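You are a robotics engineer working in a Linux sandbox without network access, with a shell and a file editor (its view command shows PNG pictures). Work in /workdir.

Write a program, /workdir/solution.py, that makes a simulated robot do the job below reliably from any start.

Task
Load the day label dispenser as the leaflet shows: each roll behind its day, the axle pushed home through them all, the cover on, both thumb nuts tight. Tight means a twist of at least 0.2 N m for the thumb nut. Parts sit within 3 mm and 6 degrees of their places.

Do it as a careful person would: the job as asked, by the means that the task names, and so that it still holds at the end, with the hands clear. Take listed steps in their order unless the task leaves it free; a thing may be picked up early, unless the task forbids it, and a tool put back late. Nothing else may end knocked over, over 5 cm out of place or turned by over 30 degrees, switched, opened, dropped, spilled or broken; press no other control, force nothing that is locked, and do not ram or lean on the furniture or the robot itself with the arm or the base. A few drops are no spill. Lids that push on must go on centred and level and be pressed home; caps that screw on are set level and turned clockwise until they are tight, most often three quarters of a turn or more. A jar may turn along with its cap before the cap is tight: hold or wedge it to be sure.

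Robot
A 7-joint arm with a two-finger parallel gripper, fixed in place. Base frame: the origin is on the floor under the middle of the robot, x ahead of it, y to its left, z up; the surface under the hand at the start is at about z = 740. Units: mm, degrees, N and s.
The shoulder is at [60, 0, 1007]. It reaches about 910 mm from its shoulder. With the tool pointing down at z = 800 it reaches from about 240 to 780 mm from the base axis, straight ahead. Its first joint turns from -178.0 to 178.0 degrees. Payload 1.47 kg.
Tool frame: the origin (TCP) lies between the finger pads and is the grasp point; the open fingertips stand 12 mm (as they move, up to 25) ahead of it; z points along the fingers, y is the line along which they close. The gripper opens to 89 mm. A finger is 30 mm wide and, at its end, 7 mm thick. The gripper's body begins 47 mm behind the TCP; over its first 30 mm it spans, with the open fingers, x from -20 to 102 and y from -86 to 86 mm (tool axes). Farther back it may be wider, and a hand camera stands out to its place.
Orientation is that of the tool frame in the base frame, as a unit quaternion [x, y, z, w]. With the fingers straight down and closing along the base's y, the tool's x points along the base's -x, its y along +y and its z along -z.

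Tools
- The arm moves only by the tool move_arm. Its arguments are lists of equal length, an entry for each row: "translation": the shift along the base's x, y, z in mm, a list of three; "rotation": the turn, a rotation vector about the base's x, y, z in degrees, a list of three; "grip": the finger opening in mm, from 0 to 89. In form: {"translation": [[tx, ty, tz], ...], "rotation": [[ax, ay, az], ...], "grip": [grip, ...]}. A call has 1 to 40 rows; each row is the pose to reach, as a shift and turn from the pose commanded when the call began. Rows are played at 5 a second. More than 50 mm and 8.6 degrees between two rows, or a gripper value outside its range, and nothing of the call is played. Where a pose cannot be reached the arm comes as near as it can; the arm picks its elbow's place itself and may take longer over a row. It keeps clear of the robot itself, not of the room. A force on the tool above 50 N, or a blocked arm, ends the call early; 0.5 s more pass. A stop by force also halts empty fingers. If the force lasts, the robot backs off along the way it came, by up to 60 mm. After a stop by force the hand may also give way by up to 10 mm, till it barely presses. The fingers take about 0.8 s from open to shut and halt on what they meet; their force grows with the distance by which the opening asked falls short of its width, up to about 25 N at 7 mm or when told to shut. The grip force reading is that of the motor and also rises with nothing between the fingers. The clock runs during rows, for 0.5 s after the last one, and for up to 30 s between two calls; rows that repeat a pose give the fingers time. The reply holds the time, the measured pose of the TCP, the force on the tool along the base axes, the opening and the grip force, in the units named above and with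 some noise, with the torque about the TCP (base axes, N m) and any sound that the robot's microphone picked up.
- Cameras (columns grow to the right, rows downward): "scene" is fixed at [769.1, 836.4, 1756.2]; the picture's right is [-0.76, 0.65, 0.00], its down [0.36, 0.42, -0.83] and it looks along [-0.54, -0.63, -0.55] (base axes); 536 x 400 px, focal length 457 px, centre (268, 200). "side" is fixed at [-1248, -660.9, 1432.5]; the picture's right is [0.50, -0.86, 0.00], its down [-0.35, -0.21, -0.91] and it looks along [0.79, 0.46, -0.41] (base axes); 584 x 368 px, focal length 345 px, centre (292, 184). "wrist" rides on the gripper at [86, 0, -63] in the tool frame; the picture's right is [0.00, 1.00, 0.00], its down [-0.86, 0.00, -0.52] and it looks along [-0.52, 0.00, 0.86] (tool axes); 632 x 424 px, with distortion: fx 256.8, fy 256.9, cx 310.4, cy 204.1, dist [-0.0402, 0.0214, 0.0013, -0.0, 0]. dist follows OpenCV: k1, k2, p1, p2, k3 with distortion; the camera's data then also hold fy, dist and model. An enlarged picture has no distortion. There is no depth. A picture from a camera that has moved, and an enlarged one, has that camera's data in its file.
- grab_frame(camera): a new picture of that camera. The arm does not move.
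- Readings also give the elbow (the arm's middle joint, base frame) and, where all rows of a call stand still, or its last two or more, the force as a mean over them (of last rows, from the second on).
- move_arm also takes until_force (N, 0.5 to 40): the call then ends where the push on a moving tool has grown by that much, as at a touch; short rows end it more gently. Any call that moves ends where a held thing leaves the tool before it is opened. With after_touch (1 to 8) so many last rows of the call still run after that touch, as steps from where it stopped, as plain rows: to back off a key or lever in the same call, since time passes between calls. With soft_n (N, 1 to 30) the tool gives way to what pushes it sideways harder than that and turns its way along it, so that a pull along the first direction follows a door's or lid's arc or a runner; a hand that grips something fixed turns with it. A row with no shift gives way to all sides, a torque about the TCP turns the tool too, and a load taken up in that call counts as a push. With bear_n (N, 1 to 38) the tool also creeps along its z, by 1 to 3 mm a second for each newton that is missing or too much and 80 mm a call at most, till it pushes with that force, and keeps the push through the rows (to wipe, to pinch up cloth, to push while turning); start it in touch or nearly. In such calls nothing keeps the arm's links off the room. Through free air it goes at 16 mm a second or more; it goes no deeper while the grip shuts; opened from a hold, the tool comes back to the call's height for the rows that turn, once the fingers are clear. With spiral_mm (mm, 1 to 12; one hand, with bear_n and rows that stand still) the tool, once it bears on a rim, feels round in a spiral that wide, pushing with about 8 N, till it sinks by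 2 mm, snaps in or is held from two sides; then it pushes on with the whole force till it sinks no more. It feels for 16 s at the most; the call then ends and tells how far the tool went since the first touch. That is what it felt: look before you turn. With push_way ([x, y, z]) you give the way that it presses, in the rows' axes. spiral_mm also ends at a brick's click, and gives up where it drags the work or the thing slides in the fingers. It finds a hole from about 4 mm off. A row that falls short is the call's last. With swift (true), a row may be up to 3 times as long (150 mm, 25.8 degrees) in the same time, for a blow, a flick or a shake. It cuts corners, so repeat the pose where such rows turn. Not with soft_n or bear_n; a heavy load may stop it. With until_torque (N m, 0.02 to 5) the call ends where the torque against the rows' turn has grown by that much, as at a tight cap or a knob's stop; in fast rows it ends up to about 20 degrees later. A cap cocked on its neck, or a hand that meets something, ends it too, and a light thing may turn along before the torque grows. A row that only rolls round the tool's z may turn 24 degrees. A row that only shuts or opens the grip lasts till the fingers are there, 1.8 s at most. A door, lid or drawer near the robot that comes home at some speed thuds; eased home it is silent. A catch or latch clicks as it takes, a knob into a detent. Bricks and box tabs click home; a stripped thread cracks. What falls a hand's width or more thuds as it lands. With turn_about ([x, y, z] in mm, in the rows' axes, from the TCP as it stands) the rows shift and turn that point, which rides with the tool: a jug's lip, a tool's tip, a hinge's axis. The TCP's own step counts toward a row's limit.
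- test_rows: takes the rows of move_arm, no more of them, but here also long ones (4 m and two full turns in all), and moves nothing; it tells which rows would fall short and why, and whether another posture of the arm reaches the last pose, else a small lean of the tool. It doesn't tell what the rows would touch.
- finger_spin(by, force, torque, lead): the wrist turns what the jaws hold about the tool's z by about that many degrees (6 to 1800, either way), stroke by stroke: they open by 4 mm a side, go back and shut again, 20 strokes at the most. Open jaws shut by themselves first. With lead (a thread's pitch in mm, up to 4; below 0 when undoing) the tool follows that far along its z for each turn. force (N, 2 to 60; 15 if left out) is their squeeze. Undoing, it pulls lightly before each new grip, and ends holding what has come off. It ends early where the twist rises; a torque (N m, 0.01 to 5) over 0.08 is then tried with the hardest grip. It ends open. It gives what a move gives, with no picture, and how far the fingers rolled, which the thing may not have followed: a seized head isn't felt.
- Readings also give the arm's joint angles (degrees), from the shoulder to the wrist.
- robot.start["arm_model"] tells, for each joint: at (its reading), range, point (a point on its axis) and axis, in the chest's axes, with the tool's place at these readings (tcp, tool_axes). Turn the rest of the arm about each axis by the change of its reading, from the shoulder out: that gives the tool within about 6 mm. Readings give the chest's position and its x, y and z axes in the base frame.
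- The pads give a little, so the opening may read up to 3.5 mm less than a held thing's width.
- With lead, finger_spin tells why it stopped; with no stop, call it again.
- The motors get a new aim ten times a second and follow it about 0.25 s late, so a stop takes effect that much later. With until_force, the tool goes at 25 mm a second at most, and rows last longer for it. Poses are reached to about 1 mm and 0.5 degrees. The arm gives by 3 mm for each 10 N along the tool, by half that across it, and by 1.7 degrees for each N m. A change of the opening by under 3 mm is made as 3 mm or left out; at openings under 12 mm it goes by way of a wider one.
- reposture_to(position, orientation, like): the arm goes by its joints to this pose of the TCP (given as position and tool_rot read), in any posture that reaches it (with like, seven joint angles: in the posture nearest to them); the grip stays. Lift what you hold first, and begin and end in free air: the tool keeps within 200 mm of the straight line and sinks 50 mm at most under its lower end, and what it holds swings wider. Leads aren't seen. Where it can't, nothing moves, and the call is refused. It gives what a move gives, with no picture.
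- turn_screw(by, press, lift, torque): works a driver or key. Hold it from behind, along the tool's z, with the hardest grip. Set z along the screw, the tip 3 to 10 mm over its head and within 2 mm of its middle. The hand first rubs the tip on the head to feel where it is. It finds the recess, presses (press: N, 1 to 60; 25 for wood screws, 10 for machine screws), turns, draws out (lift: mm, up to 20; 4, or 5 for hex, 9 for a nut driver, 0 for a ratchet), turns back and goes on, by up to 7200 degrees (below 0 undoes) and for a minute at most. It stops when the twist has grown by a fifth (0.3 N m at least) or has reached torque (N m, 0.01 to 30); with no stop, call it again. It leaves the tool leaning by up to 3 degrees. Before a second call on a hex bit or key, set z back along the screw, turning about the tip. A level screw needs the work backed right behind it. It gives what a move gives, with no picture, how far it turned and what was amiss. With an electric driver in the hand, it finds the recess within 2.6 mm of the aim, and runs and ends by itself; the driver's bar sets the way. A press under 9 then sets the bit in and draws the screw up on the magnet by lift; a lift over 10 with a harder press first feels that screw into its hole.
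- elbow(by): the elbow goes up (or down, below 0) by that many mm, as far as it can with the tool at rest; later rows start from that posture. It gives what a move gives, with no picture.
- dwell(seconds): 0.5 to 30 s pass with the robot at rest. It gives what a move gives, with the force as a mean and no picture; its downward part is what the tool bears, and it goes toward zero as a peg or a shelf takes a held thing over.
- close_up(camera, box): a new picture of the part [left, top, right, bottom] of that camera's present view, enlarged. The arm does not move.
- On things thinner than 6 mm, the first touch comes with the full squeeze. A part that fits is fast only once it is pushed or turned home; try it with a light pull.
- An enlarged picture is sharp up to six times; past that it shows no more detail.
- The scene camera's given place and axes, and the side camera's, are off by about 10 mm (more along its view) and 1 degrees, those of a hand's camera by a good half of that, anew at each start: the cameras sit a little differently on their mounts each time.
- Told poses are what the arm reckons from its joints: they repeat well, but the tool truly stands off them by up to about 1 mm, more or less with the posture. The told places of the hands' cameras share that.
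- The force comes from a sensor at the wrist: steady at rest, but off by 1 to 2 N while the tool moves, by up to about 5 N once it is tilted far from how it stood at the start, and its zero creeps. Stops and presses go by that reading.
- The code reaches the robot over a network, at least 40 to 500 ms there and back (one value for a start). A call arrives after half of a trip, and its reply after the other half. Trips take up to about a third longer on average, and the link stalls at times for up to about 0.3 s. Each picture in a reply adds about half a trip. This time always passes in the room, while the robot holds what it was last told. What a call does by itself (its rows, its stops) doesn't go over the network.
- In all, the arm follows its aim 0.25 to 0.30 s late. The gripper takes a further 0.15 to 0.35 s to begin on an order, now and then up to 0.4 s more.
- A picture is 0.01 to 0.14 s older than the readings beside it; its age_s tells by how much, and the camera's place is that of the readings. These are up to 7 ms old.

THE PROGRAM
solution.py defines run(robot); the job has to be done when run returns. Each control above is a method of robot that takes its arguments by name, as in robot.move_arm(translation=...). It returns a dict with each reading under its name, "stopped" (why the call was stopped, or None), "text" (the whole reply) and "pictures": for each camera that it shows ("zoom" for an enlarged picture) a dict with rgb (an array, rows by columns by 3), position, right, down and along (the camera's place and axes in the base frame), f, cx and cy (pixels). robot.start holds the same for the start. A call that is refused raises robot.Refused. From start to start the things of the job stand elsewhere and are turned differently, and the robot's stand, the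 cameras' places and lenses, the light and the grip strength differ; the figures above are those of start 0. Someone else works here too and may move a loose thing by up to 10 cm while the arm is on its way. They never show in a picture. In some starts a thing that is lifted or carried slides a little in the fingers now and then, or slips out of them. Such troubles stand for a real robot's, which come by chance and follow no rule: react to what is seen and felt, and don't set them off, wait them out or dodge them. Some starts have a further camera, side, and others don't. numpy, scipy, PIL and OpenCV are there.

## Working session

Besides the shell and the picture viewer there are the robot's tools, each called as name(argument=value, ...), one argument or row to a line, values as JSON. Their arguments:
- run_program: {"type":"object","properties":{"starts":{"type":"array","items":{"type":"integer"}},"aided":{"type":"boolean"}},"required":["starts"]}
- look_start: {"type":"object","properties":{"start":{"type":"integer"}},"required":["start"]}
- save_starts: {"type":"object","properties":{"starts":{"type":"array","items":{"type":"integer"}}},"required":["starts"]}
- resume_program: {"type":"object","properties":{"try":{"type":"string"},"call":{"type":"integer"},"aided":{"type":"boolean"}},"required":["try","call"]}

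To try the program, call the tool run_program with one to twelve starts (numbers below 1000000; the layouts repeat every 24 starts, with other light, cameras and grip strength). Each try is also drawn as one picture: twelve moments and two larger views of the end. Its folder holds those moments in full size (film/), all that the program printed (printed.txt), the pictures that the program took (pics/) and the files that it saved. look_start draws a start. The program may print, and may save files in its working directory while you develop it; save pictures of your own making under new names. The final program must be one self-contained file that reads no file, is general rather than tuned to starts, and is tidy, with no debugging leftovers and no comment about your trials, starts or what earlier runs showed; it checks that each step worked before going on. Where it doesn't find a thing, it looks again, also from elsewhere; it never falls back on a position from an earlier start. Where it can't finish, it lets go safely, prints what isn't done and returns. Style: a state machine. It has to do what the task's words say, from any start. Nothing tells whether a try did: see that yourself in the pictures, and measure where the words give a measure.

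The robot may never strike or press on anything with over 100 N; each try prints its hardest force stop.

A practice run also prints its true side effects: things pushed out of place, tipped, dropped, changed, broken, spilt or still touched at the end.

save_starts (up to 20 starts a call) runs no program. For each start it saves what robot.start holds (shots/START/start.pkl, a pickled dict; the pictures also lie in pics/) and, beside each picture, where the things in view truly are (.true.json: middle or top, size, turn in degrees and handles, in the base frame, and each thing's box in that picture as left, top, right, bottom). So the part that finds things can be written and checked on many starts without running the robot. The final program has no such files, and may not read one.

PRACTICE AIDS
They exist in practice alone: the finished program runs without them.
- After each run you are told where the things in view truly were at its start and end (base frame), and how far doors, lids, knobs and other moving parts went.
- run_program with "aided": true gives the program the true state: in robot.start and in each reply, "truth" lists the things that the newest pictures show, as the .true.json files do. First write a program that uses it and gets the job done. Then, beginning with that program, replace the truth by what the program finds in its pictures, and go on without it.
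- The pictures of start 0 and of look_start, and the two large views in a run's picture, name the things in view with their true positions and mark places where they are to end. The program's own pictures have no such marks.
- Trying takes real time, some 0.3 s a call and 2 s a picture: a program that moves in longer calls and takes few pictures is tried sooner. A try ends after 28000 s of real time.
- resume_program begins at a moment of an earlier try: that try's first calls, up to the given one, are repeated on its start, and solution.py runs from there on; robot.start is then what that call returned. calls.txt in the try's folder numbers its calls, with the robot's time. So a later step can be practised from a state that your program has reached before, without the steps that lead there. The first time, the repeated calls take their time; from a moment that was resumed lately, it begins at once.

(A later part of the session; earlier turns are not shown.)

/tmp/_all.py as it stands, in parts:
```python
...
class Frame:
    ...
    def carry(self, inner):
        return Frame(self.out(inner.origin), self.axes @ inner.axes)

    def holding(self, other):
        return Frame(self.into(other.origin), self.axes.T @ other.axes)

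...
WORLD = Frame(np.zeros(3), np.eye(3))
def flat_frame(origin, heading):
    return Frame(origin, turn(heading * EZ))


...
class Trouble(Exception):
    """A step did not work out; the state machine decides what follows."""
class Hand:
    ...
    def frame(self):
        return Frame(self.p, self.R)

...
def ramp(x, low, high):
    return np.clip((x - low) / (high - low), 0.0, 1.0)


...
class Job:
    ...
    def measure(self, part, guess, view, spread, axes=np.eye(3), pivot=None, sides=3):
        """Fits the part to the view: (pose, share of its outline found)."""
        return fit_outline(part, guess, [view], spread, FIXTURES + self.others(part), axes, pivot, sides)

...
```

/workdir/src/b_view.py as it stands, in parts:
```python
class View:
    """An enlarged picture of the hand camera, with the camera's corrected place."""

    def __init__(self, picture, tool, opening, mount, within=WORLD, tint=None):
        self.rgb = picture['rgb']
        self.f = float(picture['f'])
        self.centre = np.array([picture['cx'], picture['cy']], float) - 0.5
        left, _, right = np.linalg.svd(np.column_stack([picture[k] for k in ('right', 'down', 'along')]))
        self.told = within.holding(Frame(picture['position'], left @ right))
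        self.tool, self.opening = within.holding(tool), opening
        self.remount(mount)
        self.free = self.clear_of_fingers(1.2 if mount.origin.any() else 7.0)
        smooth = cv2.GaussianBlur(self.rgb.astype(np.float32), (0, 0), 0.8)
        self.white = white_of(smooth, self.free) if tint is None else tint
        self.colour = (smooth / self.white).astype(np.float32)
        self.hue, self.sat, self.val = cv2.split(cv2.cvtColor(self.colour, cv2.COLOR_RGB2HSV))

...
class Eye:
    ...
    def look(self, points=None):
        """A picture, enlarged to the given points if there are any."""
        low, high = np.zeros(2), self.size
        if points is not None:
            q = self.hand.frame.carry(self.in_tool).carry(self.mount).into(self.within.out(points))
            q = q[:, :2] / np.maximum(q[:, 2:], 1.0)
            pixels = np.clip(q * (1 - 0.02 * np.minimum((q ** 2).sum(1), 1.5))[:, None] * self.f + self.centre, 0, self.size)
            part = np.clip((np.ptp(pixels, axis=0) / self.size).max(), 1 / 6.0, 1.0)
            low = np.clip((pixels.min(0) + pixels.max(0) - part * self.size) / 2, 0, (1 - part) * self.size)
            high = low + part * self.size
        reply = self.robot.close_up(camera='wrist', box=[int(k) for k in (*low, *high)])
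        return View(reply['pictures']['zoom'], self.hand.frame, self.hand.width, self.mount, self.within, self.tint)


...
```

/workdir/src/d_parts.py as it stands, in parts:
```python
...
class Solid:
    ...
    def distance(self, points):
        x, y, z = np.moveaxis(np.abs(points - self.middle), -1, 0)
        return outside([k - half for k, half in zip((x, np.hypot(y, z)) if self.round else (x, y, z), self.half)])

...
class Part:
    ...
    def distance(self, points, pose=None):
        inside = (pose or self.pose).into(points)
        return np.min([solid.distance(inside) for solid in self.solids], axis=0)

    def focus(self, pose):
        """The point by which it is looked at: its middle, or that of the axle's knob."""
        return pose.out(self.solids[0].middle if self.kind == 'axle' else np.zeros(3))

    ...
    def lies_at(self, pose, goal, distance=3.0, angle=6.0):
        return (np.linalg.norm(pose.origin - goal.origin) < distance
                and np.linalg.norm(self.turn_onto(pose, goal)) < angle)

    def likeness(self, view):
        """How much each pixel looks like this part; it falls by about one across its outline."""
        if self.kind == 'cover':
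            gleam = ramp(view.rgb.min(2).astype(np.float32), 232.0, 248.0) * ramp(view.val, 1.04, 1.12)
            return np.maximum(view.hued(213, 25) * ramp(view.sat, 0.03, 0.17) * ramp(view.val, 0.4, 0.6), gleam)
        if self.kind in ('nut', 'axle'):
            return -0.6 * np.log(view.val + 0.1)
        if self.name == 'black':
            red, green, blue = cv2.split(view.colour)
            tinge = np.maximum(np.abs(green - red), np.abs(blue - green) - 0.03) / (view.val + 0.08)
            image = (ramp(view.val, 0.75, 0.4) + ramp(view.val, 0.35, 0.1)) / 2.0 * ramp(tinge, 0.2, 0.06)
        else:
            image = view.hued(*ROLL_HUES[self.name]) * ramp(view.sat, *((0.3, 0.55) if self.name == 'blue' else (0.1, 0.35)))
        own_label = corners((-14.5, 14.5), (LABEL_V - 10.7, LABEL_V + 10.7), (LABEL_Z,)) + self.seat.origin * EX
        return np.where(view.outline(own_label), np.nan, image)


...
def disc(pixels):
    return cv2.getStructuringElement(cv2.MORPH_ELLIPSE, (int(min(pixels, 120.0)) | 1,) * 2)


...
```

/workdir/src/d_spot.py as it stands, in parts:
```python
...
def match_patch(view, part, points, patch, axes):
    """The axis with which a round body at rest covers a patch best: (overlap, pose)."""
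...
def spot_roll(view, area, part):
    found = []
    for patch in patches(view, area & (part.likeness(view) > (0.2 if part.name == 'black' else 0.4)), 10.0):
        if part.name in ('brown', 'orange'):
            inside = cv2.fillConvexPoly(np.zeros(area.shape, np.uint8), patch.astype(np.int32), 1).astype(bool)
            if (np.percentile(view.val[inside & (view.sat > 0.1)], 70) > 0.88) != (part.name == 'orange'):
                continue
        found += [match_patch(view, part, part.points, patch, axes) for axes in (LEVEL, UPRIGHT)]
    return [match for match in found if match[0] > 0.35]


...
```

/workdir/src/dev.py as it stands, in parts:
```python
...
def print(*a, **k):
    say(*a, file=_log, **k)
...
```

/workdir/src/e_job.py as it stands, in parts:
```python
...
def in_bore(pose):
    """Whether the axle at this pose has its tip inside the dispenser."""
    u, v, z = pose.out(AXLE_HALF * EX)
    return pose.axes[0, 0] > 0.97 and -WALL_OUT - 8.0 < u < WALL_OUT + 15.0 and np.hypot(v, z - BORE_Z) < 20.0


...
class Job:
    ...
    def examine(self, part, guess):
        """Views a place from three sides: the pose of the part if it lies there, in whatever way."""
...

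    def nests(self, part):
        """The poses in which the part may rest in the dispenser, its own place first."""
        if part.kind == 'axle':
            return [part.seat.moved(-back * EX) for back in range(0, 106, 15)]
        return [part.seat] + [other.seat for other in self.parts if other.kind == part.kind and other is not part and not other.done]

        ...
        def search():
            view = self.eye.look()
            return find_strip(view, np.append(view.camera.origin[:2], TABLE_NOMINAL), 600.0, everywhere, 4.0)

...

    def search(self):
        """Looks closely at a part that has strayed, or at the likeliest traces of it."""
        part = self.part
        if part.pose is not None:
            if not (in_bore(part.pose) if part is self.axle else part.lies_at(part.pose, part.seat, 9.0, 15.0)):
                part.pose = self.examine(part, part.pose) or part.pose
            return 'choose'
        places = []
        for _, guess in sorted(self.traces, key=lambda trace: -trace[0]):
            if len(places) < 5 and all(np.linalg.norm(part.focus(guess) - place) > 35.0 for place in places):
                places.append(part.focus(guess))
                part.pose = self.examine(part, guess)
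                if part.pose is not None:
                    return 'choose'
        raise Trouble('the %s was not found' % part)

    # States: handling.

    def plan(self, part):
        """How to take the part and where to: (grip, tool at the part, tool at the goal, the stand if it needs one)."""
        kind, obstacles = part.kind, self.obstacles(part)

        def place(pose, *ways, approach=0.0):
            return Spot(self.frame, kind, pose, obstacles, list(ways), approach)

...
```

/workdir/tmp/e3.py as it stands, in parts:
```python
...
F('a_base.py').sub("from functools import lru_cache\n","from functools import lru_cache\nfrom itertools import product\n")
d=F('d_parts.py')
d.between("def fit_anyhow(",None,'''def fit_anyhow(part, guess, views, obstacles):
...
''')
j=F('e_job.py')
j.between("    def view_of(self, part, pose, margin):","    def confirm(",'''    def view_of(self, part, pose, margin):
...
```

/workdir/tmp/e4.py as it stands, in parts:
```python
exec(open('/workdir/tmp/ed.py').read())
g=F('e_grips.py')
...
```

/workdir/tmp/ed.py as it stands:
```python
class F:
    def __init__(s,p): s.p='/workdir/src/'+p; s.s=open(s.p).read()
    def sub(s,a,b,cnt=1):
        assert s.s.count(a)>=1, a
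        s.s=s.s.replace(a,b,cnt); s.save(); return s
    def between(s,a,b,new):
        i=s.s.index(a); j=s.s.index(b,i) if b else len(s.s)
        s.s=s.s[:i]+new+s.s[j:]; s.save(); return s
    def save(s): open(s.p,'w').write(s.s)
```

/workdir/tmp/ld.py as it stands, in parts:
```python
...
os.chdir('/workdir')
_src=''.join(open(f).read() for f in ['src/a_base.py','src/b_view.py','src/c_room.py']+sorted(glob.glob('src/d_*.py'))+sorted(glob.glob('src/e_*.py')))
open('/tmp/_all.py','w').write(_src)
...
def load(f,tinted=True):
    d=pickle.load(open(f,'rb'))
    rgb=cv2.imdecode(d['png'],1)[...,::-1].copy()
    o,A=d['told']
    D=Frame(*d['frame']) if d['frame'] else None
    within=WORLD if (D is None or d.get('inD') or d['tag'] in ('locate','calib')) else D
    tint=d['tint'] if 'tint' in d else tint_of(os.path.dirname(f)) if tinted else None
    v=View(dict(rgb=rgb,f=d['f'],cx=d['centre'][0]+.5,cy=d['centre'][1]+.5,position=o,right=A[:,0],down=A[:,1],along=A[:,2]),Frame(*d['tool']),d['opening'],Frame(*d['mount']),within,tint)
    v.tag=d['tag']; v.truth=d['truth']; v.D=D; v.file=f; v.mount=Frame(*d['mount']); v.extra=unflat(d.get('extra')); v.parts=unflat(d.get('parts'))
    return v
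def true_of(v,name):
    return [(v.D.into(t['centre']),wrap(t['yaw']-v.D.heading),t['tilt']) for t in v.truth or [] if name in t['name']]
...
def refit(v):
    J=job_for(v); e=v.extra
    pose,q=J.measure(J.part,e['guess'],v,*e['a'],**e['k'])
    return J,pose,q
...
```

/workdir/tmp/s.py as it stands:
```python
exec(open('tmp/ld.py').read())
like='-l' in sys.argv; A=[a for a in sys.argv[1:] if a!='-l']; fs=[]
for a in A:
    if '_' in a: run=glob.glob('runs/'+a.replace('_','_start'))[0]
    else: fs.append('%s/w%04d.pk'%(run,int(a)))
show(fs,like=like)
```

View /workdir/tmp/a.png

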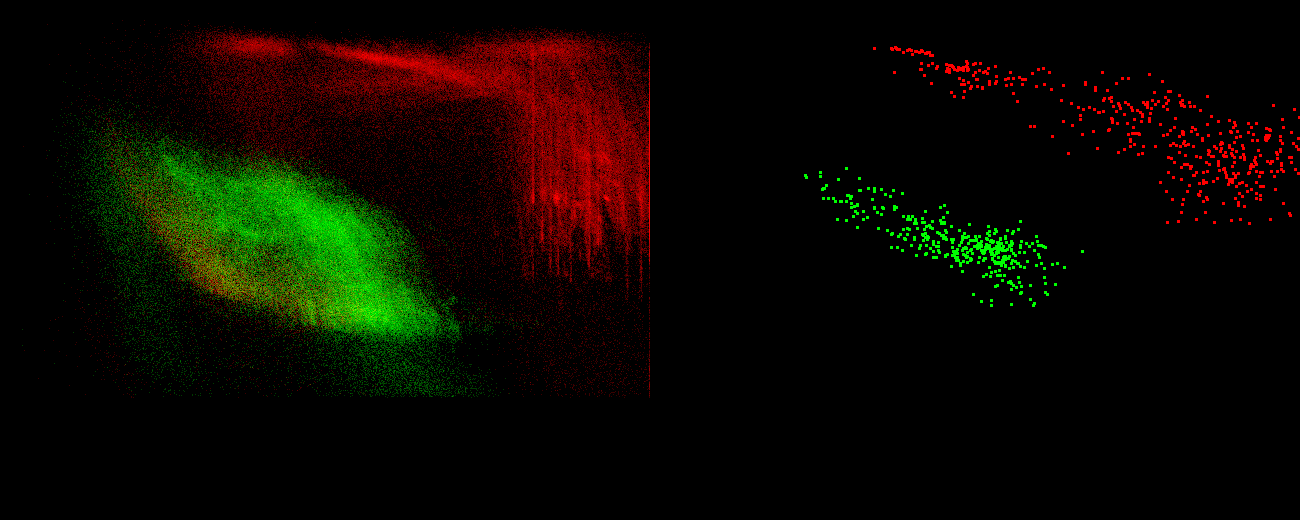

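```bash
cd /workdir && cat > tmp/t43.py <<'EOF'
exec(open('tmp/ld.py').read())
D=pickle.load(open('tmp/bo.pk','rb'))[int(sys.argv[2])::2]; R=[]
for d in D:
    v=load(d['f'])
    if not v.extra or v.extra['name']!=d['name'] or not v.parts: continue
    for p in v.parts: p.__dict__.setdefault('lost_at',None)
    try: J,pose,q=refit(v)
    except Exception as e: continue
    T=true_of(v,d['name']+' label'); err=pose.origin-T[0][0]
    J.part.name={'brown':'orange','orange':'brown'}[d['name']]
    p2,q2=J.measure(J.part,v.extra['guess'],v,*v.extra['a'],**v.extra['k'])
    R.append((d['f'],v.tag,q,q2,err))
pickle.dump(R,open('tmp/r_%s%s.pk'%(sys.argv[1],sys.argv[2]),'wb'))
EOF
export OMP_NUM_THREADS=1 OPENBLAS_NUM_THREADS=1; time (python3 tmp/t43.py old 0 & python3 tmp/t43.py old 1; wait)
cat > tmp/e1.py <<'EOF'
exec(open('/workdir/tmp/ed.py').read())
f = F('d_parts.py')
f.sub("""        own_label = corners""", """        if self.name in ('brown', 'orange'):        # one hue: only the orange roll is vivid
            vivid = ramp(np.hypot(view.sat, 0.85 * view.val), 0.86, 0.96) * ramp(view.sat, 0.35, 0.45) * (image > 0.3)
            vivid = cv2.dilate(vivid, disc(5.0))
            image = image * (vivid if self.name == 'orange' else 1.0 - vivid)
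        own_label = corners""")
f = F('d_spot.py')
f.between("        if part.name in ('brown', 'orange'):", "        found += [match_patch(view, part, part.points, patch, axes)", "")
EOF
python3 tmp/e1.py; time (python3 tmp/t43.py new 0 & python3 tmp/t43.py new 1; wait)
cat > tmp/t44.py <<'EOF'
import pickle,numpy as np
np.set_printoptions(precision=2,suppress=True,linewidth=170)
L={k:sum((pickle.load(open('/workdir/tmp/r_%s%d.pk'%(k,i),'rb')) for i in (0,1)),[]) for k in('old','new')}
for tag in sorted({r[1] for r in L['new']}):
    for k in L:
        R=[r for r in L[k] if r[1]==tag]
        print(tag.ljust(22),k,len(R),'q',np.percentile([r[2] for r in R],[0,5,50]),'cross',np.percentile([r[3] for r in R],[50,95,100]),'rms',np.sqrt(np.mean([r[4]**2 for r in R],0)),'max',np.abs([r[4] for r in R]).max(0))
for a,b in zip(L['old'],L['new']):
    if b[2]<a[2]-0.12 or b[3]>0.55: print(b[0],b[1],round(a[2],2),round(b[2],2),round(b[3],2),b[4])
EOF
python3 tmp/t44.py
```

```text
check brown roll       old 63 q [0.8  0.84 0.9 ] cross [0.91 0.98 0.99] rms [0.85 1.   0.42] max [1.88 2.54 1.6 ]
check brown roll       new 63 q [0.8  0.84 0.91] cross [0.04 0.21 0.53] rms [0.85 1.   0.42] max [1.89 2.54 1.6 ]
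check orange roll      old 60 q [0.76 0.93 0.99] cross [0.98 1.   1.  ] rms [0.77 0.96 0.47] max [2.08 2.65 1.55]
check orange roll      new 60 q [0.79 0.96 0.99] cross [0.24 0.34 0.36] rms [0.78 0.96 0.46] max [2.08 2.67 1.55]
fit_roll brown roll    old 79 q [0.51 0.72 0.87] cross [0.84 0.99 1.  ] rms [0.73 0.82 0.66] max [1.5  1.95 1.74]
fit_roll brown roll    new 79 q [0.81 0.84 0.93] cross [0.03 0.16 0.24] rms [0.74 0.82 0.66] max [1.81 1.95 1.86]
fit_roll orange roll   old 108 q [0.74 0.79 0.89] cross [0.92 0.99 1.  ] rms [1.17 0.85 0.73] max [2.83 1.75 1.68]
fit_roll orange roll   new 108 q [0.4  0.62 0.85] cross [0.58 0.84 0.91] rms [1.39 0.84 1.5 ] max [ 7.61  1.73 11.18]
inspect brown roll     old 41 q [0.77 0.82 0.9 ] cross [0.9  0.96 0.98] rms [0.86 0.93 0.36] max [1.79 2.4  1.06]
inspect brown roll     new 41 q [0.83 0.84 0.91] cross [0.07 0.17 0.45] rms [0.86 0.93 0.36] max [1.79 2.4  1.06]
inspect orange roll    old 41 q [0.92 0.93 0.99] cross [0.97 1.   1.  ] rms [0.8  0.85 0.41] max [1.9  2.11 0.98]
inspect orange roll    new 41 q [0.93 0.96 0.98] cross [0.29 0.39 0.42] rms [0.8  0.84 0.4 ] max [1.9  2.08 0.99]
survey brown roll      old 123 q [0.7  0.89 0.99] cross [0.98 1.   1.  ] rms [0.97 0.97 0.53] max [3.24 2.51 1.94]
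survey brown roll      new 123 q [0.7  0.89 0.99] cross [0.   0.15 0.27] rms [0.97 0.97 0.53] max [3.23 2.51 1.94]
survey orange roll     old 154 q [0.78 0.99 1.  ] cross [1. 1. 1.] rms [0.92 1.07 0.51] max [3.09 2.61 2.41]
survey orange roll     new 154 q [0.72 0.89 1.  ] cross [0.27 0.51 0.63] rms [0.93 1.07 0.51] max [3.08 2.59 2.42]
take brown roll        old 93 q [0.84 0.87 0.94] cross [0.94 0.99 1.  ] rms [0.76 0.96 0.43] max [1.9  2.55 1.68]
take brown roll        new 93 q [0.84 0.91 0.95] cross [0.04 0.12 0.14] rms [0.76 0.96 0.43] max [1.9  2.56 1.68]
take orange roll       old 101 q [0.96 0.98 0.99] cross [0.99 1.   1.  ] rms [0.98 1.02 0.54] max [2.16 2.95 1.47]
take orange roll       new 101 q [0.84 0.96 0.98] cross [0.33 0.52 0.54] rms [1.   1.05 0.54] max [2.36 3.03 1.47]
runs/033_start0/w0129.pk fit_roll orange roll 1.0 0.8 0.25 [ 0.77 -1.19 -1.36]
runs/033_start2/w0136.pk fit_roll orange roll 0.82 0.96 0.56 [ 1.7  -1.69 -0.12]
runs/033_start6/w0256.pk fit_roll orange roll 0.89 0.98 0.68 [ 0.17 -0.24  0.68]
runs/035_start19/w0125.pk fit_roll orange roll 0.95 0.65 0.41 [-3.33  0.53 -6.93]
runs/037_start67/w0437.pk survey orange roll 0.95 0.72 0.37 [0.5  0.14 0.71]
runs/037_start67/w0464.pk fit_roll orange roll 0.86 0.75 0.84 [0.07 0.29 0.12]
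runs/037_start67/w0496.pk fit_roll orange roll 0.89 0.84 0.68 [ 0.68 -0.22 -0.28]
runs/037_start67/w0529.pk fit_roll orange roll 0.89 0.45 0.78 [-0.4   0.15 -2.17]
runs/037_start67/w0562.pk fit_roll orange roll 0.86 0.84 0.75 [ 0.82 -0.    0.01]
runs/037_start67/w0594.pk fit_roll orange roll 0.88 0.9 0.63 [ 0.5  -0.48 -0.  ]
runs/037_start67/w0626.pk fit_roll orange roll 0.85 0.7 0.79 [ 0.35 -0.54 -0.63]
runs/037_start67/w0690.pk fit_roll orange roll 0.9 0.76 0.85 [ 0.45 -0.36 -0.09]
runs/040_start1/w0432.pk fit_roll orange roll 0.92 0.98 0.56 [ 2.39 -1.19  0.32]
runs/040_start1/w0442.pk fit_roll orange roll 0.91 0.98 0.55 [ 1.27 -0.88  0.23]
runs/040_start1/w0499.pk fit_roll orange roll 0.93 0.95 0.64 [ 1.67 -0.77  0.25]
runs/040_start1/w0509.pk fit_roll orange roll 0.92 0.95 0.65 [ 1.43 -0.85 -0.01]
runs/040_start1/w0544.pk fit_roll orange roll 0.9 0.93 0.56 [ 1.95 -0.53  0.41]
runs/040_start1/w0567.pk fit_roll orange roll 0.94 0.98 0.59 [ 1.19 -0.62 -0.32]
runs/040_start1/w0672.pk fit_roll orange roll 0.94 0.99 0.79 [ 1.17 -0.94 -0.12]
runs/040_start2/w0440.pk fit_roll orange roll 0.98 0.7 0.43 [ 0.48 -1.38 -2.17]
runs/041_start12/w0125.pk fit_roll orange roll 0.95 0.77 0.58 [-0.9   0.37  0.3 ]
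runs/041_start20/w0124.pk fit_roll orange roll 0.9 0.9 0.66 [ 0.07  1.65 -0.42]
runs/041_start7/w0127.pk fit_roll orange roll 0.92 0.86 0.79 [ 1.1  -0.74  0.42]
runs/042_start20/w0124.pk fit_roll orange roll 0.86 0.87 0.62 [-0.18  1.25  0.08]
runs/042_start3/w0128.pk fit_roll orange roll 0.84 0.68 0.33 [ 1.12 -0.55 -0.  ]
runs/042_start5/w0130.pk fit_roll orange roll 0.96 0.97 0.65 [ 0.96 -0.7   0.33]
runs/042_start7/w0127.pk fit_roll orange roll 0.92 0.79 0.84 [ 1.75 -0.48  0.82]
runs/048_start75/w0129.pk fit_roll orange roll 0.94 0.74 0.72 [-0.12  0.55 -0.26]
runs/053_start26/w0188.pk survey orange roll 1.0 0.99 0.63 [ 0.82 -0.05  0.03]
runs/053_start34/w0468.pk fit_roll orange roll 0.84 0.7 0.65 [-0.64 -0.63 -0.23]
runs/035_start4/w0143.pk fit_roll orange roll 0.96 0.79 0.46 [-0.8  -0.45  0.55]
runs/036_start57/w0126.pk fit_roll orange roll 0.91 0.82 0.57 [-0.09 -0.39  0.51]
runs/036_start59/w0126.pk fit_roll orange roll 0.85 0.9 0.57 [ 0.62 -0.15  0.73]
runs/036_start62/w0126.pk fit_roll orange roll 0.85 0.95 0.56 [-0.18 -1.05  0.7 ]
runs/037_start67/w0440.pk take orange roll 1.0 0.84 0.45 [ 1.1  -0.84  0.65]
runs/037_start67/w0459.pk fit_roll orange roll 0.84 0.62 0.37 [ -7.61   0.57 -11.18]
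runs/037_start67/w0469.pk fit_roll orange roll 0.89 0.78 0.85 [-0.08 -0.37 -0.25]
runs/037_start67/w0491.pk fit_roll orange roll 0.86 0.84 0.87 [-0.01 -0.16 -0.31]
runs/037_start67/w0501.pk fit_roll orange roll 0.86 0.77 0.91 [ 0.06 -0.45 -0.26]
runs/037_start67/w0534.pk fit_roll orange roll 0.89 0.4 0.74 [-1.31  0.3  -2.05]
runs/037_start67/w0557.pk fit_roll orange roll 0.89 0.8 0.71 [ 0.58  0.08 -0.35]
runs/037_start67/w0567.pk fit_roll orange roll 0.83 0.85 0.7 [ 0.54 -0.34 -0.33]
runs/037_start67/w0589.pk fit_roll orange roll 0.88 0.91 0.7 [ 0.3  -0.43  0.19]
runs/037_start67/w0599.pk fit_roll orange roll 0.85 0.88 0.7 [ 0.69 -0.19  0.05]
runs/037_start67/w0621.pk fit_roll orange roll 0.81 0.78 0.84 [ 0.21 -0.72 -0.49]
runs/037_start67/w0631.pk fit_roll orange roll 0.92 0.77 0.73 [0.65 0.44 0.63]
runs/037_start67/w0653.pk fit_roll orange roll 0.86 0.84 0.75 [ 0.64 -0.49 -0.38]
runs/037_start67/w0663.pk fit_roll orange roll 0.89 0.85 0.81 [0.43 0.03 0.2 ]
runs/037_start67/w0685.pk fit_roll orange roll 0.87 0.78 0.78 [-0.06 -0.44 -0.35]
runs/040_start1/w0119.pk survey orange roll 0.99 0.99 0.55 [ 0.37 -0.52  0.07]
runs/040_start1/w0504.pk fit_roll orange roll 0.96 0.94 0.62 [ 2.06 -1.02 -0.01]
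runs/040_start1/w0649.pk fit_roll orange roll 0.96 0.97 0.64 [ 1.63 -1.25  0.2 ]
runs/040_start1/w0677.pk fit_roll orange roll 0.95 0.98 0.83 [ 2.42 -1.66 -0.25]
runs/040_start14/w0561.pk fit_roll orange roll 0.91 0.81 0.69 [ 0.29 -1.65  0.52]
runs/041_start3/w0030.pk survey orange roll 1.0 0.86 0.27 [ 1.21 -0.48  0.31]
runs/048_start77/w0137.pk fit_roll orange roll 1.0 0.85 0.71 [-0.25  0.44  0.56]
runs/048_start82/w0129.pk fit_roll orange roll 0.96 0.91 0.7 [-1.13  0.27  1.05]
runs/048_start84/w0124.pk fit_roll orange roll 0.94 0.83 0.63 [ 1.46 -0.26  0.51]
runs/048_start88/w0175.pk fit_roll orange roll 0.8 0.8 0.77 [-0.63 -1.25  0.34]
runs/048_start94/w0130.pk fit_roll orange roll 0.86 0.76 0.59 [-0.16 -0.88 -0.54]
runs/048_start95/w0128.pk fit_roll orange roll 0.88 0.62 0.67 [-1.43  0.43 -2.56]
runs/049_start10/w0158.pk fit_roll orange roll 0.91 0.88 0.74 [ 0.36 -0.88  0.56]
runs/049_start20/w0124.pk fit_roll orange roll 0.82 0.67 0.44 [-0.47  1.62 -0.09]
runs/049_start3/w0127.pk fit_roll orange roll 0.85 0.74 0.57 [ 0.63 -0.22  0.38]
runs/049_start5/w0129.pk fit_roll orange roll 0.94 0.92 0.64 [ 0.84 -0.89 -0.17]
runs/049_start7/w0127.pk fit_roll orange roll 0.95 0.77 0.8 [1.32 0.2  0.31]
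runs/053_start26/w0641.pk fit_roll orange roll 0.86 0.86 0.57 [ 0.62 -0.31  0.59]
runs/053_start31/w0438.pk fit_roll orange roll 0.88 0.81 0.61 [ 0.63  0.79 -0.28]
runs/053_start40/w0204.pk survey orange roll 1.0 0.92 0.56 [-0.02  0.62 -0.29]
runs/053_start40/w0493.pk take orange roll 1.0 0.84 0.48 [0.26 1.12 0.37]
runs/053_start40/w0512.pk fit_roll orange roll 0.93 0.54 0.74 [0.46 0.59 0.18]
runs/054_start41/w0382.pk fit_roll orange roll 0.94 0.76 0.66 [1.7  0.75 0.27]
runs/055_start0/w0129.pk fit_roll orange roll 0.96 0.71 0.74 [ 0.25 -0.74 -0.74]
runs/055_start13/w0131.pk fit_roll orange roll 0.97 0.98 0.66 [ 1.82 -0.3   0.91]
runs/055_start14/w0125.pk fit_roll orange roll 0.88 0.77 0.64 [ 0.79 -1.1  -0.47]
runs/055_start20/w0124.pk fit_roll orange roll 0.89 0.62 0.66 [-1.89  1.24 -3.96]
runs/055_start23/w0128.pk fit_roll orange roll 0.86 0.47 0.53 [-1.98 -0.49 -3.32]
runs/055_start4/w0127.pk fit_roll orange roll 0.98 0.64 0.68 [-0.63 -0.39  0.35]
runs/055_start5/w0129.pk fit_roll orange roll 1.0 0.98 0.72 [ 1.1  -0.15 -0.02]
real	0m59.036s
user	1m50.336s
sys	0m5.261s

real	0m56.753s
user	1m46.616s
sys	0m4.834s
```

```bash
cd /workdir && python3 tmp/s.py 055_23 128 055_20 124 037_67 534 && cp tmp/a.png tmp/b.png && python3 tmp/s.py -l 055_23 128 055_20 124 037_67 534 && python3 -c "
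import cv2,numpy as np
cv2.imwrite('tmp/a.png',np.vstack([cv2.imread('tmp/b.png'),cv2.imread('tmp/a.png')]))"
```

```text
<string>:55: RuntimeWarning: invalid value encountered in cast
```

View /workdir/tmp/a.png

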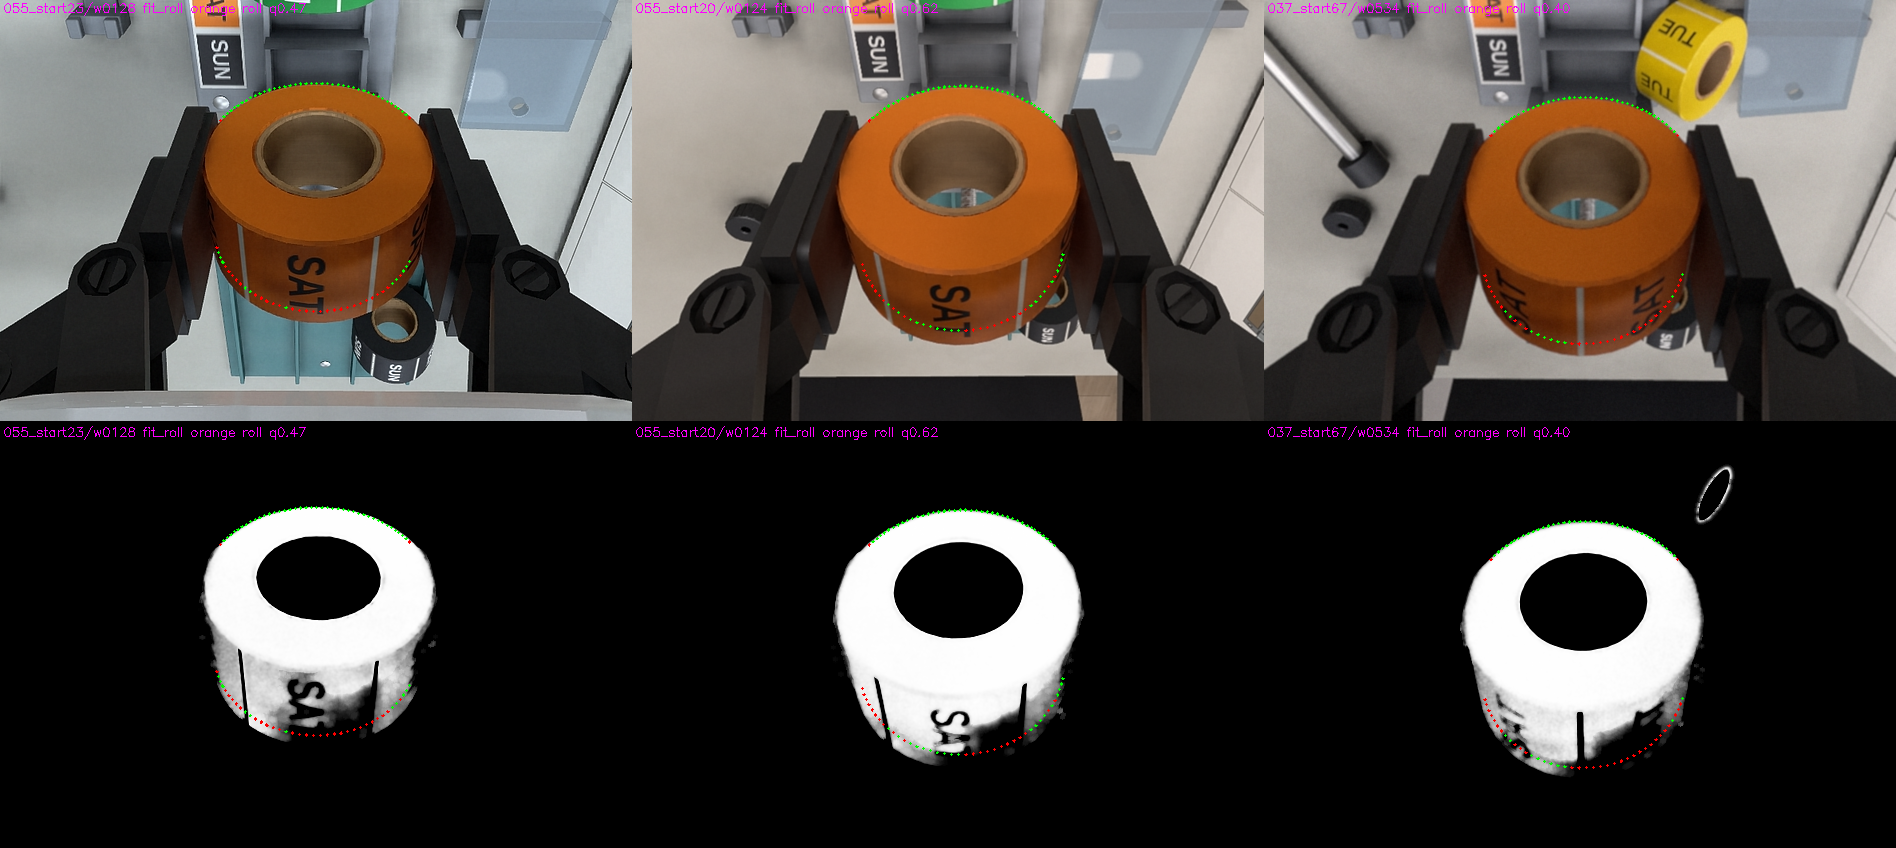

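```bash
cd /workdir && cat > tmp/e1.py <<'EOF'
exec(open('/workdir/tmp/ed.py').read())
f = F('d_parts.py')
f.between("        if self.name in ('brown', 'orange'):", "        own_label = corners", """        if self.name in ('brown', 'orange'):        # one hue: the orange roll is the vivid one, and deep shade may be either
            vivid = ramp(np.hypot(view.sat, 0.85 * view.val), 0.86, 0.96) * ramp(view.sat, 0.35, 0.45) * (image > 0.3)
            vivid = cv2.dilate(vivid, disc(5.0))
            shaded = ramp(view.val, 0.65, 0.5) * ramp(cv2.dilate(view.sat, disc(5.0)), 0.58, 0.74)
            image = image * (np.maximum(vivid, shaded) if self.name == 'orange' else 1.0 - vivid)
""")
EOF
python3 tmp/e1.py; export OMP_NUM_THREADS=1 OPENBLAS_NUM_THREADS=1; (python3 tmp/t43.py new 0 & python3 tmp/t43.py new 1; wait); sed -i "s/or b\[3\]>0.55/or (b[3]>0.58 and 'fit' not in b[1])/" tmp/t44.py; python3 tmp/t44.py | grep -v " old "
```

```text
check brown roll       new 63 q [0.8  0.84 0.91] cross [0.51 0.6  0.68] rms [0.85 1.   0.42] max [1.89 2.54 1.6 ]
check orange roll      new 60 q [0.77 0.93 0.99] cross [0.24 0.34 0.36] rms [0.78 0.96 0.46] max [2.08 2.67 1.56]
fit_roll brown roll    new 79 q [0.81 0.84 0.93] cross [0.3  0.7  0.96] rms [0.74 0.82 0.66] max [1.81 1.95 1.86]
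fit_roll orange roll   new 108 q [0.5  0.73 0.87] cross [0.58 0.84 0.91] rms [1.22 0.84 0.83] max [2.97 1.75 4.5 ]
inspect brown roll     new 41 q [0.83 0.84 0.91] cross [0.52 0.62 0.65] rms [0.86 0.93 0.36] max [1.79 2.4  1.06]
inspect orange roll    new 41 q [0.91 0.93 0.99] cross [0.29 0.39 0.42] rms [0.8  0.84 0.4 ] max [1.9  2.08 0.99]
survey brown roll      new 123 q [0.7  0.89 0.99] cross [0.35 0.6  0.72] rms [0.97 0.97 0.53] max [3.23 2.51 1.94]
survey orange roll     new 154 q [0.76 0.9  1.  ] cross [0.27 0.51 0.63] rms [0.92 1.07 0.51] max [3.08 2.59 2.42]
take brown roll        new 93 q [0.84 0.91 0.95] cross [0.27 0.67 0.88] rms [0.76 0.96 0.43] max [1.9  2.56 1.68]
take orange roll       new 101 q [0.93 0.96 0.98] cross [0.33 0.52 0.54] rms [1.   1.05 0.54] max [2.34 3.02 1.47]
runs/033_start0/w0103.pk check brown roll 0.87 0.88 0.59 [ 0.24 -1.35 -1.04]
runs/033_start0/w0161.pk inspect brown roll 0.85 0.85 0.63 [ 0.41 -1.16 -1.06]
runs/035_start14/w0028.pk survey brown roll 0.97 0.97 0.61 [-3.23  2.18 -1.3 ]
runs/035_start19/w0125.pk fit_roll orange roll 0.95 0.79 0.41 [ 0.56  0.25 -0.26]
runs/040_start1/w0300.pk take brown roll 0.95 0.95 0.88 [ 0.59 -0.62 -0.22]
runs/040_start14/w0429.pk check brown roll 0.89 0.87 0.61 [-0.08 -0.93  0.01]
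runs/040_start2/w0440.pk fit_roll orange roll 0.98 0.72 0.43 [-0.09 -0.6  -3.3 ]
runs/042_start5/w0105.pk check brown roll 0.87 0.86 0.59 [ 1.06 -0.43 -0.15]
runs/048_start75/w0028.pk survey brown roll 0.99 0.99 0.61 [-0.03  0.73  0.11]
runs/048_start75/w0089.pk take brown roll 0.96 0.98 0.72 [-0.26  0.68  0.11]
runs/053_start26/w0188.pk survey orange roll 1.0 0.99 0.63 [ 1.04 -0.14  0.08]
runs/053_start31/w0316.pk take brown roll 0.98 0.98 0.59 [ 0.26  0.79 -0.65]
runs/036_start57/w0101.pk check brown roll 0.93 0.93 0.6 [-1.17 -0.83  0.24]
runs/036_start57/w0157.pk inspect brown roll 0.92 0.92 0.6 [-1.   -0.73  0.23]
runs/036_start62/w0027.pk survey brown roll 0.99 0.99 0.72 [-1.11 -0.8   0.47]
runs/036_start63/w0027.pk survey brown roll 0.97 0.97 0.6 [-1.23 -0.78 -0.23]
runs/040_start1/w0264.pk take brown roll 0.94 0.94 0.88 [ 0.73 -0.66 -0.26]
runs/040_start14/w0029.pk survey brown roll 0.97 0.97 0.6 [-0.04 -1.34  0.05]
runs/040_start14/w0068.pk survey brown roll 1.0 1.0 0.61 [ 0.3  -1.53  0.05]
runs/040_start14/w0107.pk survey brown roll 0.94 0.94 0.58 [ 0.24 -1.24  0.05]
runs/040_start14/w0376.pk take brown roll 0.94 0.96 0.75 [-0.2  -1.02  0.05]
runs/048_start77/w0137.pk fit_roll orange roll 1.0 0.88 0.71 [-0.13  0.33  0.74]
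runs/048_start82/w0030.pk survey brown roll 1.0 1.0 0.6 [-0.56  0.24  0.42]
runs/048_start88/w0150.pk check brown roll 0.9 0.93 0.68 [-0.39 -0.68  0.03]
runs/048_start88/w0206.pk inspect brown roll 0.89 0.92 0.65 [-0.39 -0.62  0.03]
runs/048_start90/w0092.pk take brown roll 0.93 0.95 0.58 [-0.58 -1.8   0.32]
runs/048_start90/w0161.pk inspect brown roll 0.92 0.93 0.62 [-0.06 -0.8   0.33]
runs/053_start31/w0280.pk take brown roll 0.96 0.96 0.67 [-0.08  0.47 -0.53]
runs/053_start40/w0512.pk fit_roll orange roll 0.93 0.72 0.74 [0.5  0.67 0.23]
runs/054_start41/w0382.pk fit_roll orange roll 0.94 0.8 0.66 [2.09 0.43 0.97]
runs/055_start0/w0104.pk check brown roll 0.87 0.89 0.58 [ 0.14 -0.82 -0.89]
runs/055_start0/w0160.pk inspect brown roll 0.83 0.85 0.59 [ 0.34 -0.73 -0.91]
runs/055_start14/w0029.pk survey brown roll 0.97 0.97 0.67 [ 0.15 -1.53 -0.09]
runs/055_start17/w0028.pk survey brown roll 0.99 0.99 0.65 [1.59 0.6  0.17]
runs/055_start17/w0092.pk take brown roll 0.95 0.96 0.68 [1.47 0.66 0.17]
runs/055_start23/w0128.pk fit_roll orange roll 0.86 0.5 0.53 [-2.6  -0.36 -4.5 ]
runs/055_start23/w0159.pk inspect brown roll 0.93 0.93 0.6 [ 0.14 -1.   -0.41]
runs/055_start5/w0104.pk check brown roll 0.9 0.91 0.61 [ 0.95 -0.55 -0.06]
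runs/055_start5/w0160.pk inspect brown roll 0.82 0.84 0.59 [ 1.26 -0.41 -0.06]
runs/055_start6/w0099.pk check brown roll 0.84 0.84 0.59 [ 1.02 -0.65  0.08]
```

```bash
cd /workdir && cat > tmp/e1.py <<'EOF'
exec(open('/workdir/tmp/ed.py').read())
f = F('d_parts.py')
f.between("        if self.name in ('brown', 'orange'):", "        own_label = corners", """        if self.name in ('brown', 'orange') and not view.laden:     # they share a hue; only the orange roll is vivid
            vivid = ramp(np.hypot(view.sat, 0.85 * view.val), 0.86, 0.96) * ramp(view.sat, 0.35, 0.45) * (image > 0.3)
            vivid = cv2.dilate(vivid, disc(5.0))
            image = image * (vivid if self.name == 'orange' else 1.0 - vivid)
""")
f = F('b_view.py')
f.sub("mount, within=WORLD, tint=None):", "mount, within=WORLD, tint=None, laden=False):")
f.sub("""        self.tool, self.opening = within.holding(tool), opening
""", """        self.tool, self.opening = within.holding(tool), opening
        self.laden = laden      # whether the fingers hold a part, which then lies in their shade
""")
f.sub("""        return View(reply['pictures']['zoom'], self.hand.frame, self.hand.width, self.mount, self.within, self.tint)""",
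"""        return View(reply['pictures']['zoom'], hand.frame, hand.width, self.mount, self.within, self.tint, hand.squeezing)""")
f.sub("""        low, high = np.zeros(2), self.size
""", """        hand, low, high = self.hand, np.zeros(2), self.size
""")
f.sub("q = self.hand.frame.carry(self.in_tool)", "q = hand.frame.carry(self.in_tool)")
f = F('e_job.py')
f.between("    def search(self):", "    # States: handling.", '''    def search(self):
        """Looks closely at a part that has strayed, or at the likeliest traces of it, and at what it may have upset."""
        part = self.part
        if part.pose is None:
            part.pose = self.follow_traces(part)
        elif not (in_bore(part.pose) if part is self.axle else part.lies_at(part.pose, part.seat, 9.0, 15.0)):
            part.pose = self.examine(part, part.pose) or part.pose
        for other in self.parts:
            if other.kind == 'roll' and other.pose is None and other.lost_at is not None and part.distance(other.lost_at) < 200.0:
                other.pose = self.examine(other, flat_frame(other.lost_at, 0.0))
        return 'choose'

''')
f.sub('''    def nests(self, part):''', '''    def follow_traces(self, part):
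        """Examines the likeliest places that the last survey showed, until the part is at one of them."""
        places = []
        for _, guess in sorted(self.traces, key=lambda trace: -trace[0]):
            if len(places) < 5 and all(np.linalg.norm(part.focus(guess) - place) > 35.0 for place in places):
                places.append(part.focus(guess))
                pose = self.examine(part, guess)
                if pose is not None:
                    return pose
        raise Trouble('the %s was not found' % part)

    def nests(self, part):''')
EOF
python3 tmp/e1.py; sed -i "s/    v.tag=d\['tag'\];/    v.laden=d['tag'].startswith('fit_'); v.tag=d['tag'];/" tmp/ld.py
export OMP_NUM_THREADS=1 OPENBLAS_NUM_THREADS=1; (python3 tmp/t43.py new 0 & python3 tmp/t43.py new 1; wait); python3 tmp/t44.py | grep -v " old "; cat tmp/t31.py; ls tmp/*.py | tr '\n' ' '
```

```text
check brown roll       new 63 q [0.8  0.84 0.91] cross [0.04 0.21 0.53] rms [0.85 1.   0.42] max [1.89 2.54 1.6 ]
check orange roll      new 60 q [0.79 0.96 0.99] cross [0.24 0.34 0.36] rms [0.78 0.96 0.46] max [2.08 2.67 1.55]
fit_roll brown roll    new 79 q [0.51 0.72 0.87] cross [0.84 0.99 1.  ] rms [0.73 0.82 0.66] max [1.5  1.95 1.74]
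fit_roll orange roll   new 108 q [0.74 0.79 0.89] cross [0.92 0.99 1.  ] rms [1.17 0.85 0.73] max [2.83 1.75 1.68]
inspect brown roll     new 41 q [0.83 0.84 0.91] cross [0.07 0.17 0.45] rms [0.86 0.93 0.36] max [1.79 2.4  1.06]
inspect orange roll    new 41 q [0.93 0.96 0.98] cross [0.29 0.39 0.42] rms [0.8  0.84 0.4 ] max [1.9  2.08 0.99]
survey brown roll      new 123 q [0.7  0.89 0.99] cross [0.   0.15 0.27] rms [0.97 0.97 0.53] max [3.23 2.51 1.94]
survey orange roll     new 154 q [0.72 0.89 1.  ] cross [0.27 0.51 0.63] rms [0.93 1.07 0.51] max [3.08 2.59 2.42]
take brown roll        new 93 q [0.84 0.91 0.95] cross [0.04 0.12 0.14] rms [0.76 0.96 0.43] max [1.9  2.56 1.68]
take orange roll       new 101 q [0.84 0.96 0.98] cross [0.33 0.52 0.54] rms [1.   1.05 0.54] max [2.36 3.03 1.47]
runs/037_start67/w0437.pk survey orange roll 0.95 0.72 0.37 [0.5  0.14 0.71]
runs/053_start26/w0188.pk survey orange roll 1.0 0.99 0.63 [ 0.82 -0.05  0.03]
runs/037_start67/w0440.pk take orange roll 1.0 0.84 0.45 [ 1.1  -0.84  0.65]
runs/041_start3/w0030.pk survey orange roll 1.0 0.86 0.27 [ 1.21 -0.48  0.31]
runs/053_start40/w0493.pk take orange roll 1.0 0.84 0.48 [0.26 1.12 0.37]
exec(open('tmp/ld.py').read())
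def axle_pitch(t):
    ext = t['foot_top_z'][1] - t['foot_top_z'][0]; tilt = np.radians(t['tilt'])
    ps = np.radians(np.arange(0, 30, 0.05)); r = np.arccos(np.clip(np.cos(tilt) / np.cos(ps), -1, 1))
    return np.degrees(ps[np.abs(262 * np.sin(ps) + 22 * np.cos(ps) * (np.abs(np.cos(r)) + np.sin(r)) - ext).argmin()])
def cases(kind):
    for f in sorted(glob.glob('runs/04[1-9]*/x*.ex')+glob.glob('runs/0[5-9]*/x*.ex')):
        d=pickle.load(open(f,'rb'))
        if d['kind']==kind: yield f,d
if __name__=='__main__':
  only=sys.argv[1:] 
  for f,d in cases('axle'):
    run=os.path.dirname(f); V=[load(run+'/w%04d.pk'%n) for n in d['ns']]; g=unflat(d['place'])
    T=[t for v in V for t in v.truth or [] if 'axle' in t['name']]
    J=job0(V[0]); p=J.axle; s='absent'; near=False
    if T:
        t=T[0]; c=V[0].D.into(t['centre']); h=wrap(t['yaw']-V[0].D.heading+180); pitch=axle_pitch(t)
        knob=c-121*np.cos(np.radians(pitch))*level(h); near=np.linalg.norm((knob-p.focus(g))[:2])<45
        s='true %s h %.0f pitch %.1f knob off %s'%(c.round(0),h,pitch,(knob-p.focus(g))[:2].round(0))
    t0=time.process_time(); pose,q=fit_anyhow(p,g,V,FIXTURES+J.others(p))
    print(f[5:-3],'NEAR' if near else 'far ','q %.2f'%q,'gh %.0f'%g.heading,'h %.0f pitch %.1f'%(pose.heading,np.degrees(np.arcsin(pose.axes[2,0]))),('err %s '%(pose.origin-c).round(0)+s) if near else '','%.1fs'%(time.process_time()-t0))
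tmp/a.py tmp/ba.py tmp/drops.py tmp/e1.py tmp/e2.py tmp/e3.py tmp/e4.py tmp/ed.py tmp/lay.py tmp/ld.py tmp/meas.py tmp/mm.py tmp/mont.py tmp/names.py tmp/o1.py tmp/o2.py tmp/rep.py tmp/s.py tmp/s2.py tmp/slides.py tmp/t1.py tmp/t10.py tmp/t11.py tmp/t12.py tmp/t13.py tmp/t14.py tmp/t15.py tmp/t16.py tmp/t17.py tmp/t18.py tmp/t19.py tmp/t2.py tmp/t20.py tmp/t21.py tmp/t22.py tmp/t23.py tmp/t24.py tmp/t25.py tmp/t26.py tmp/t27.py tmp/t28.py tmp/t29.py tmp/t3.py tmp/t30.py tmp/t31.py tmp/t4.py tmp/t40.py tmp/t41.py tmp/t42.py tmp/t43.py tmp/t44.py tmp/t5.py tmp/t6.py tmp/t7.py tmp/t8.py tmp/t9.py tmp/t_fit.py tmp/t_plan.py tmp/t_spot.py tmp/tr.py 
```

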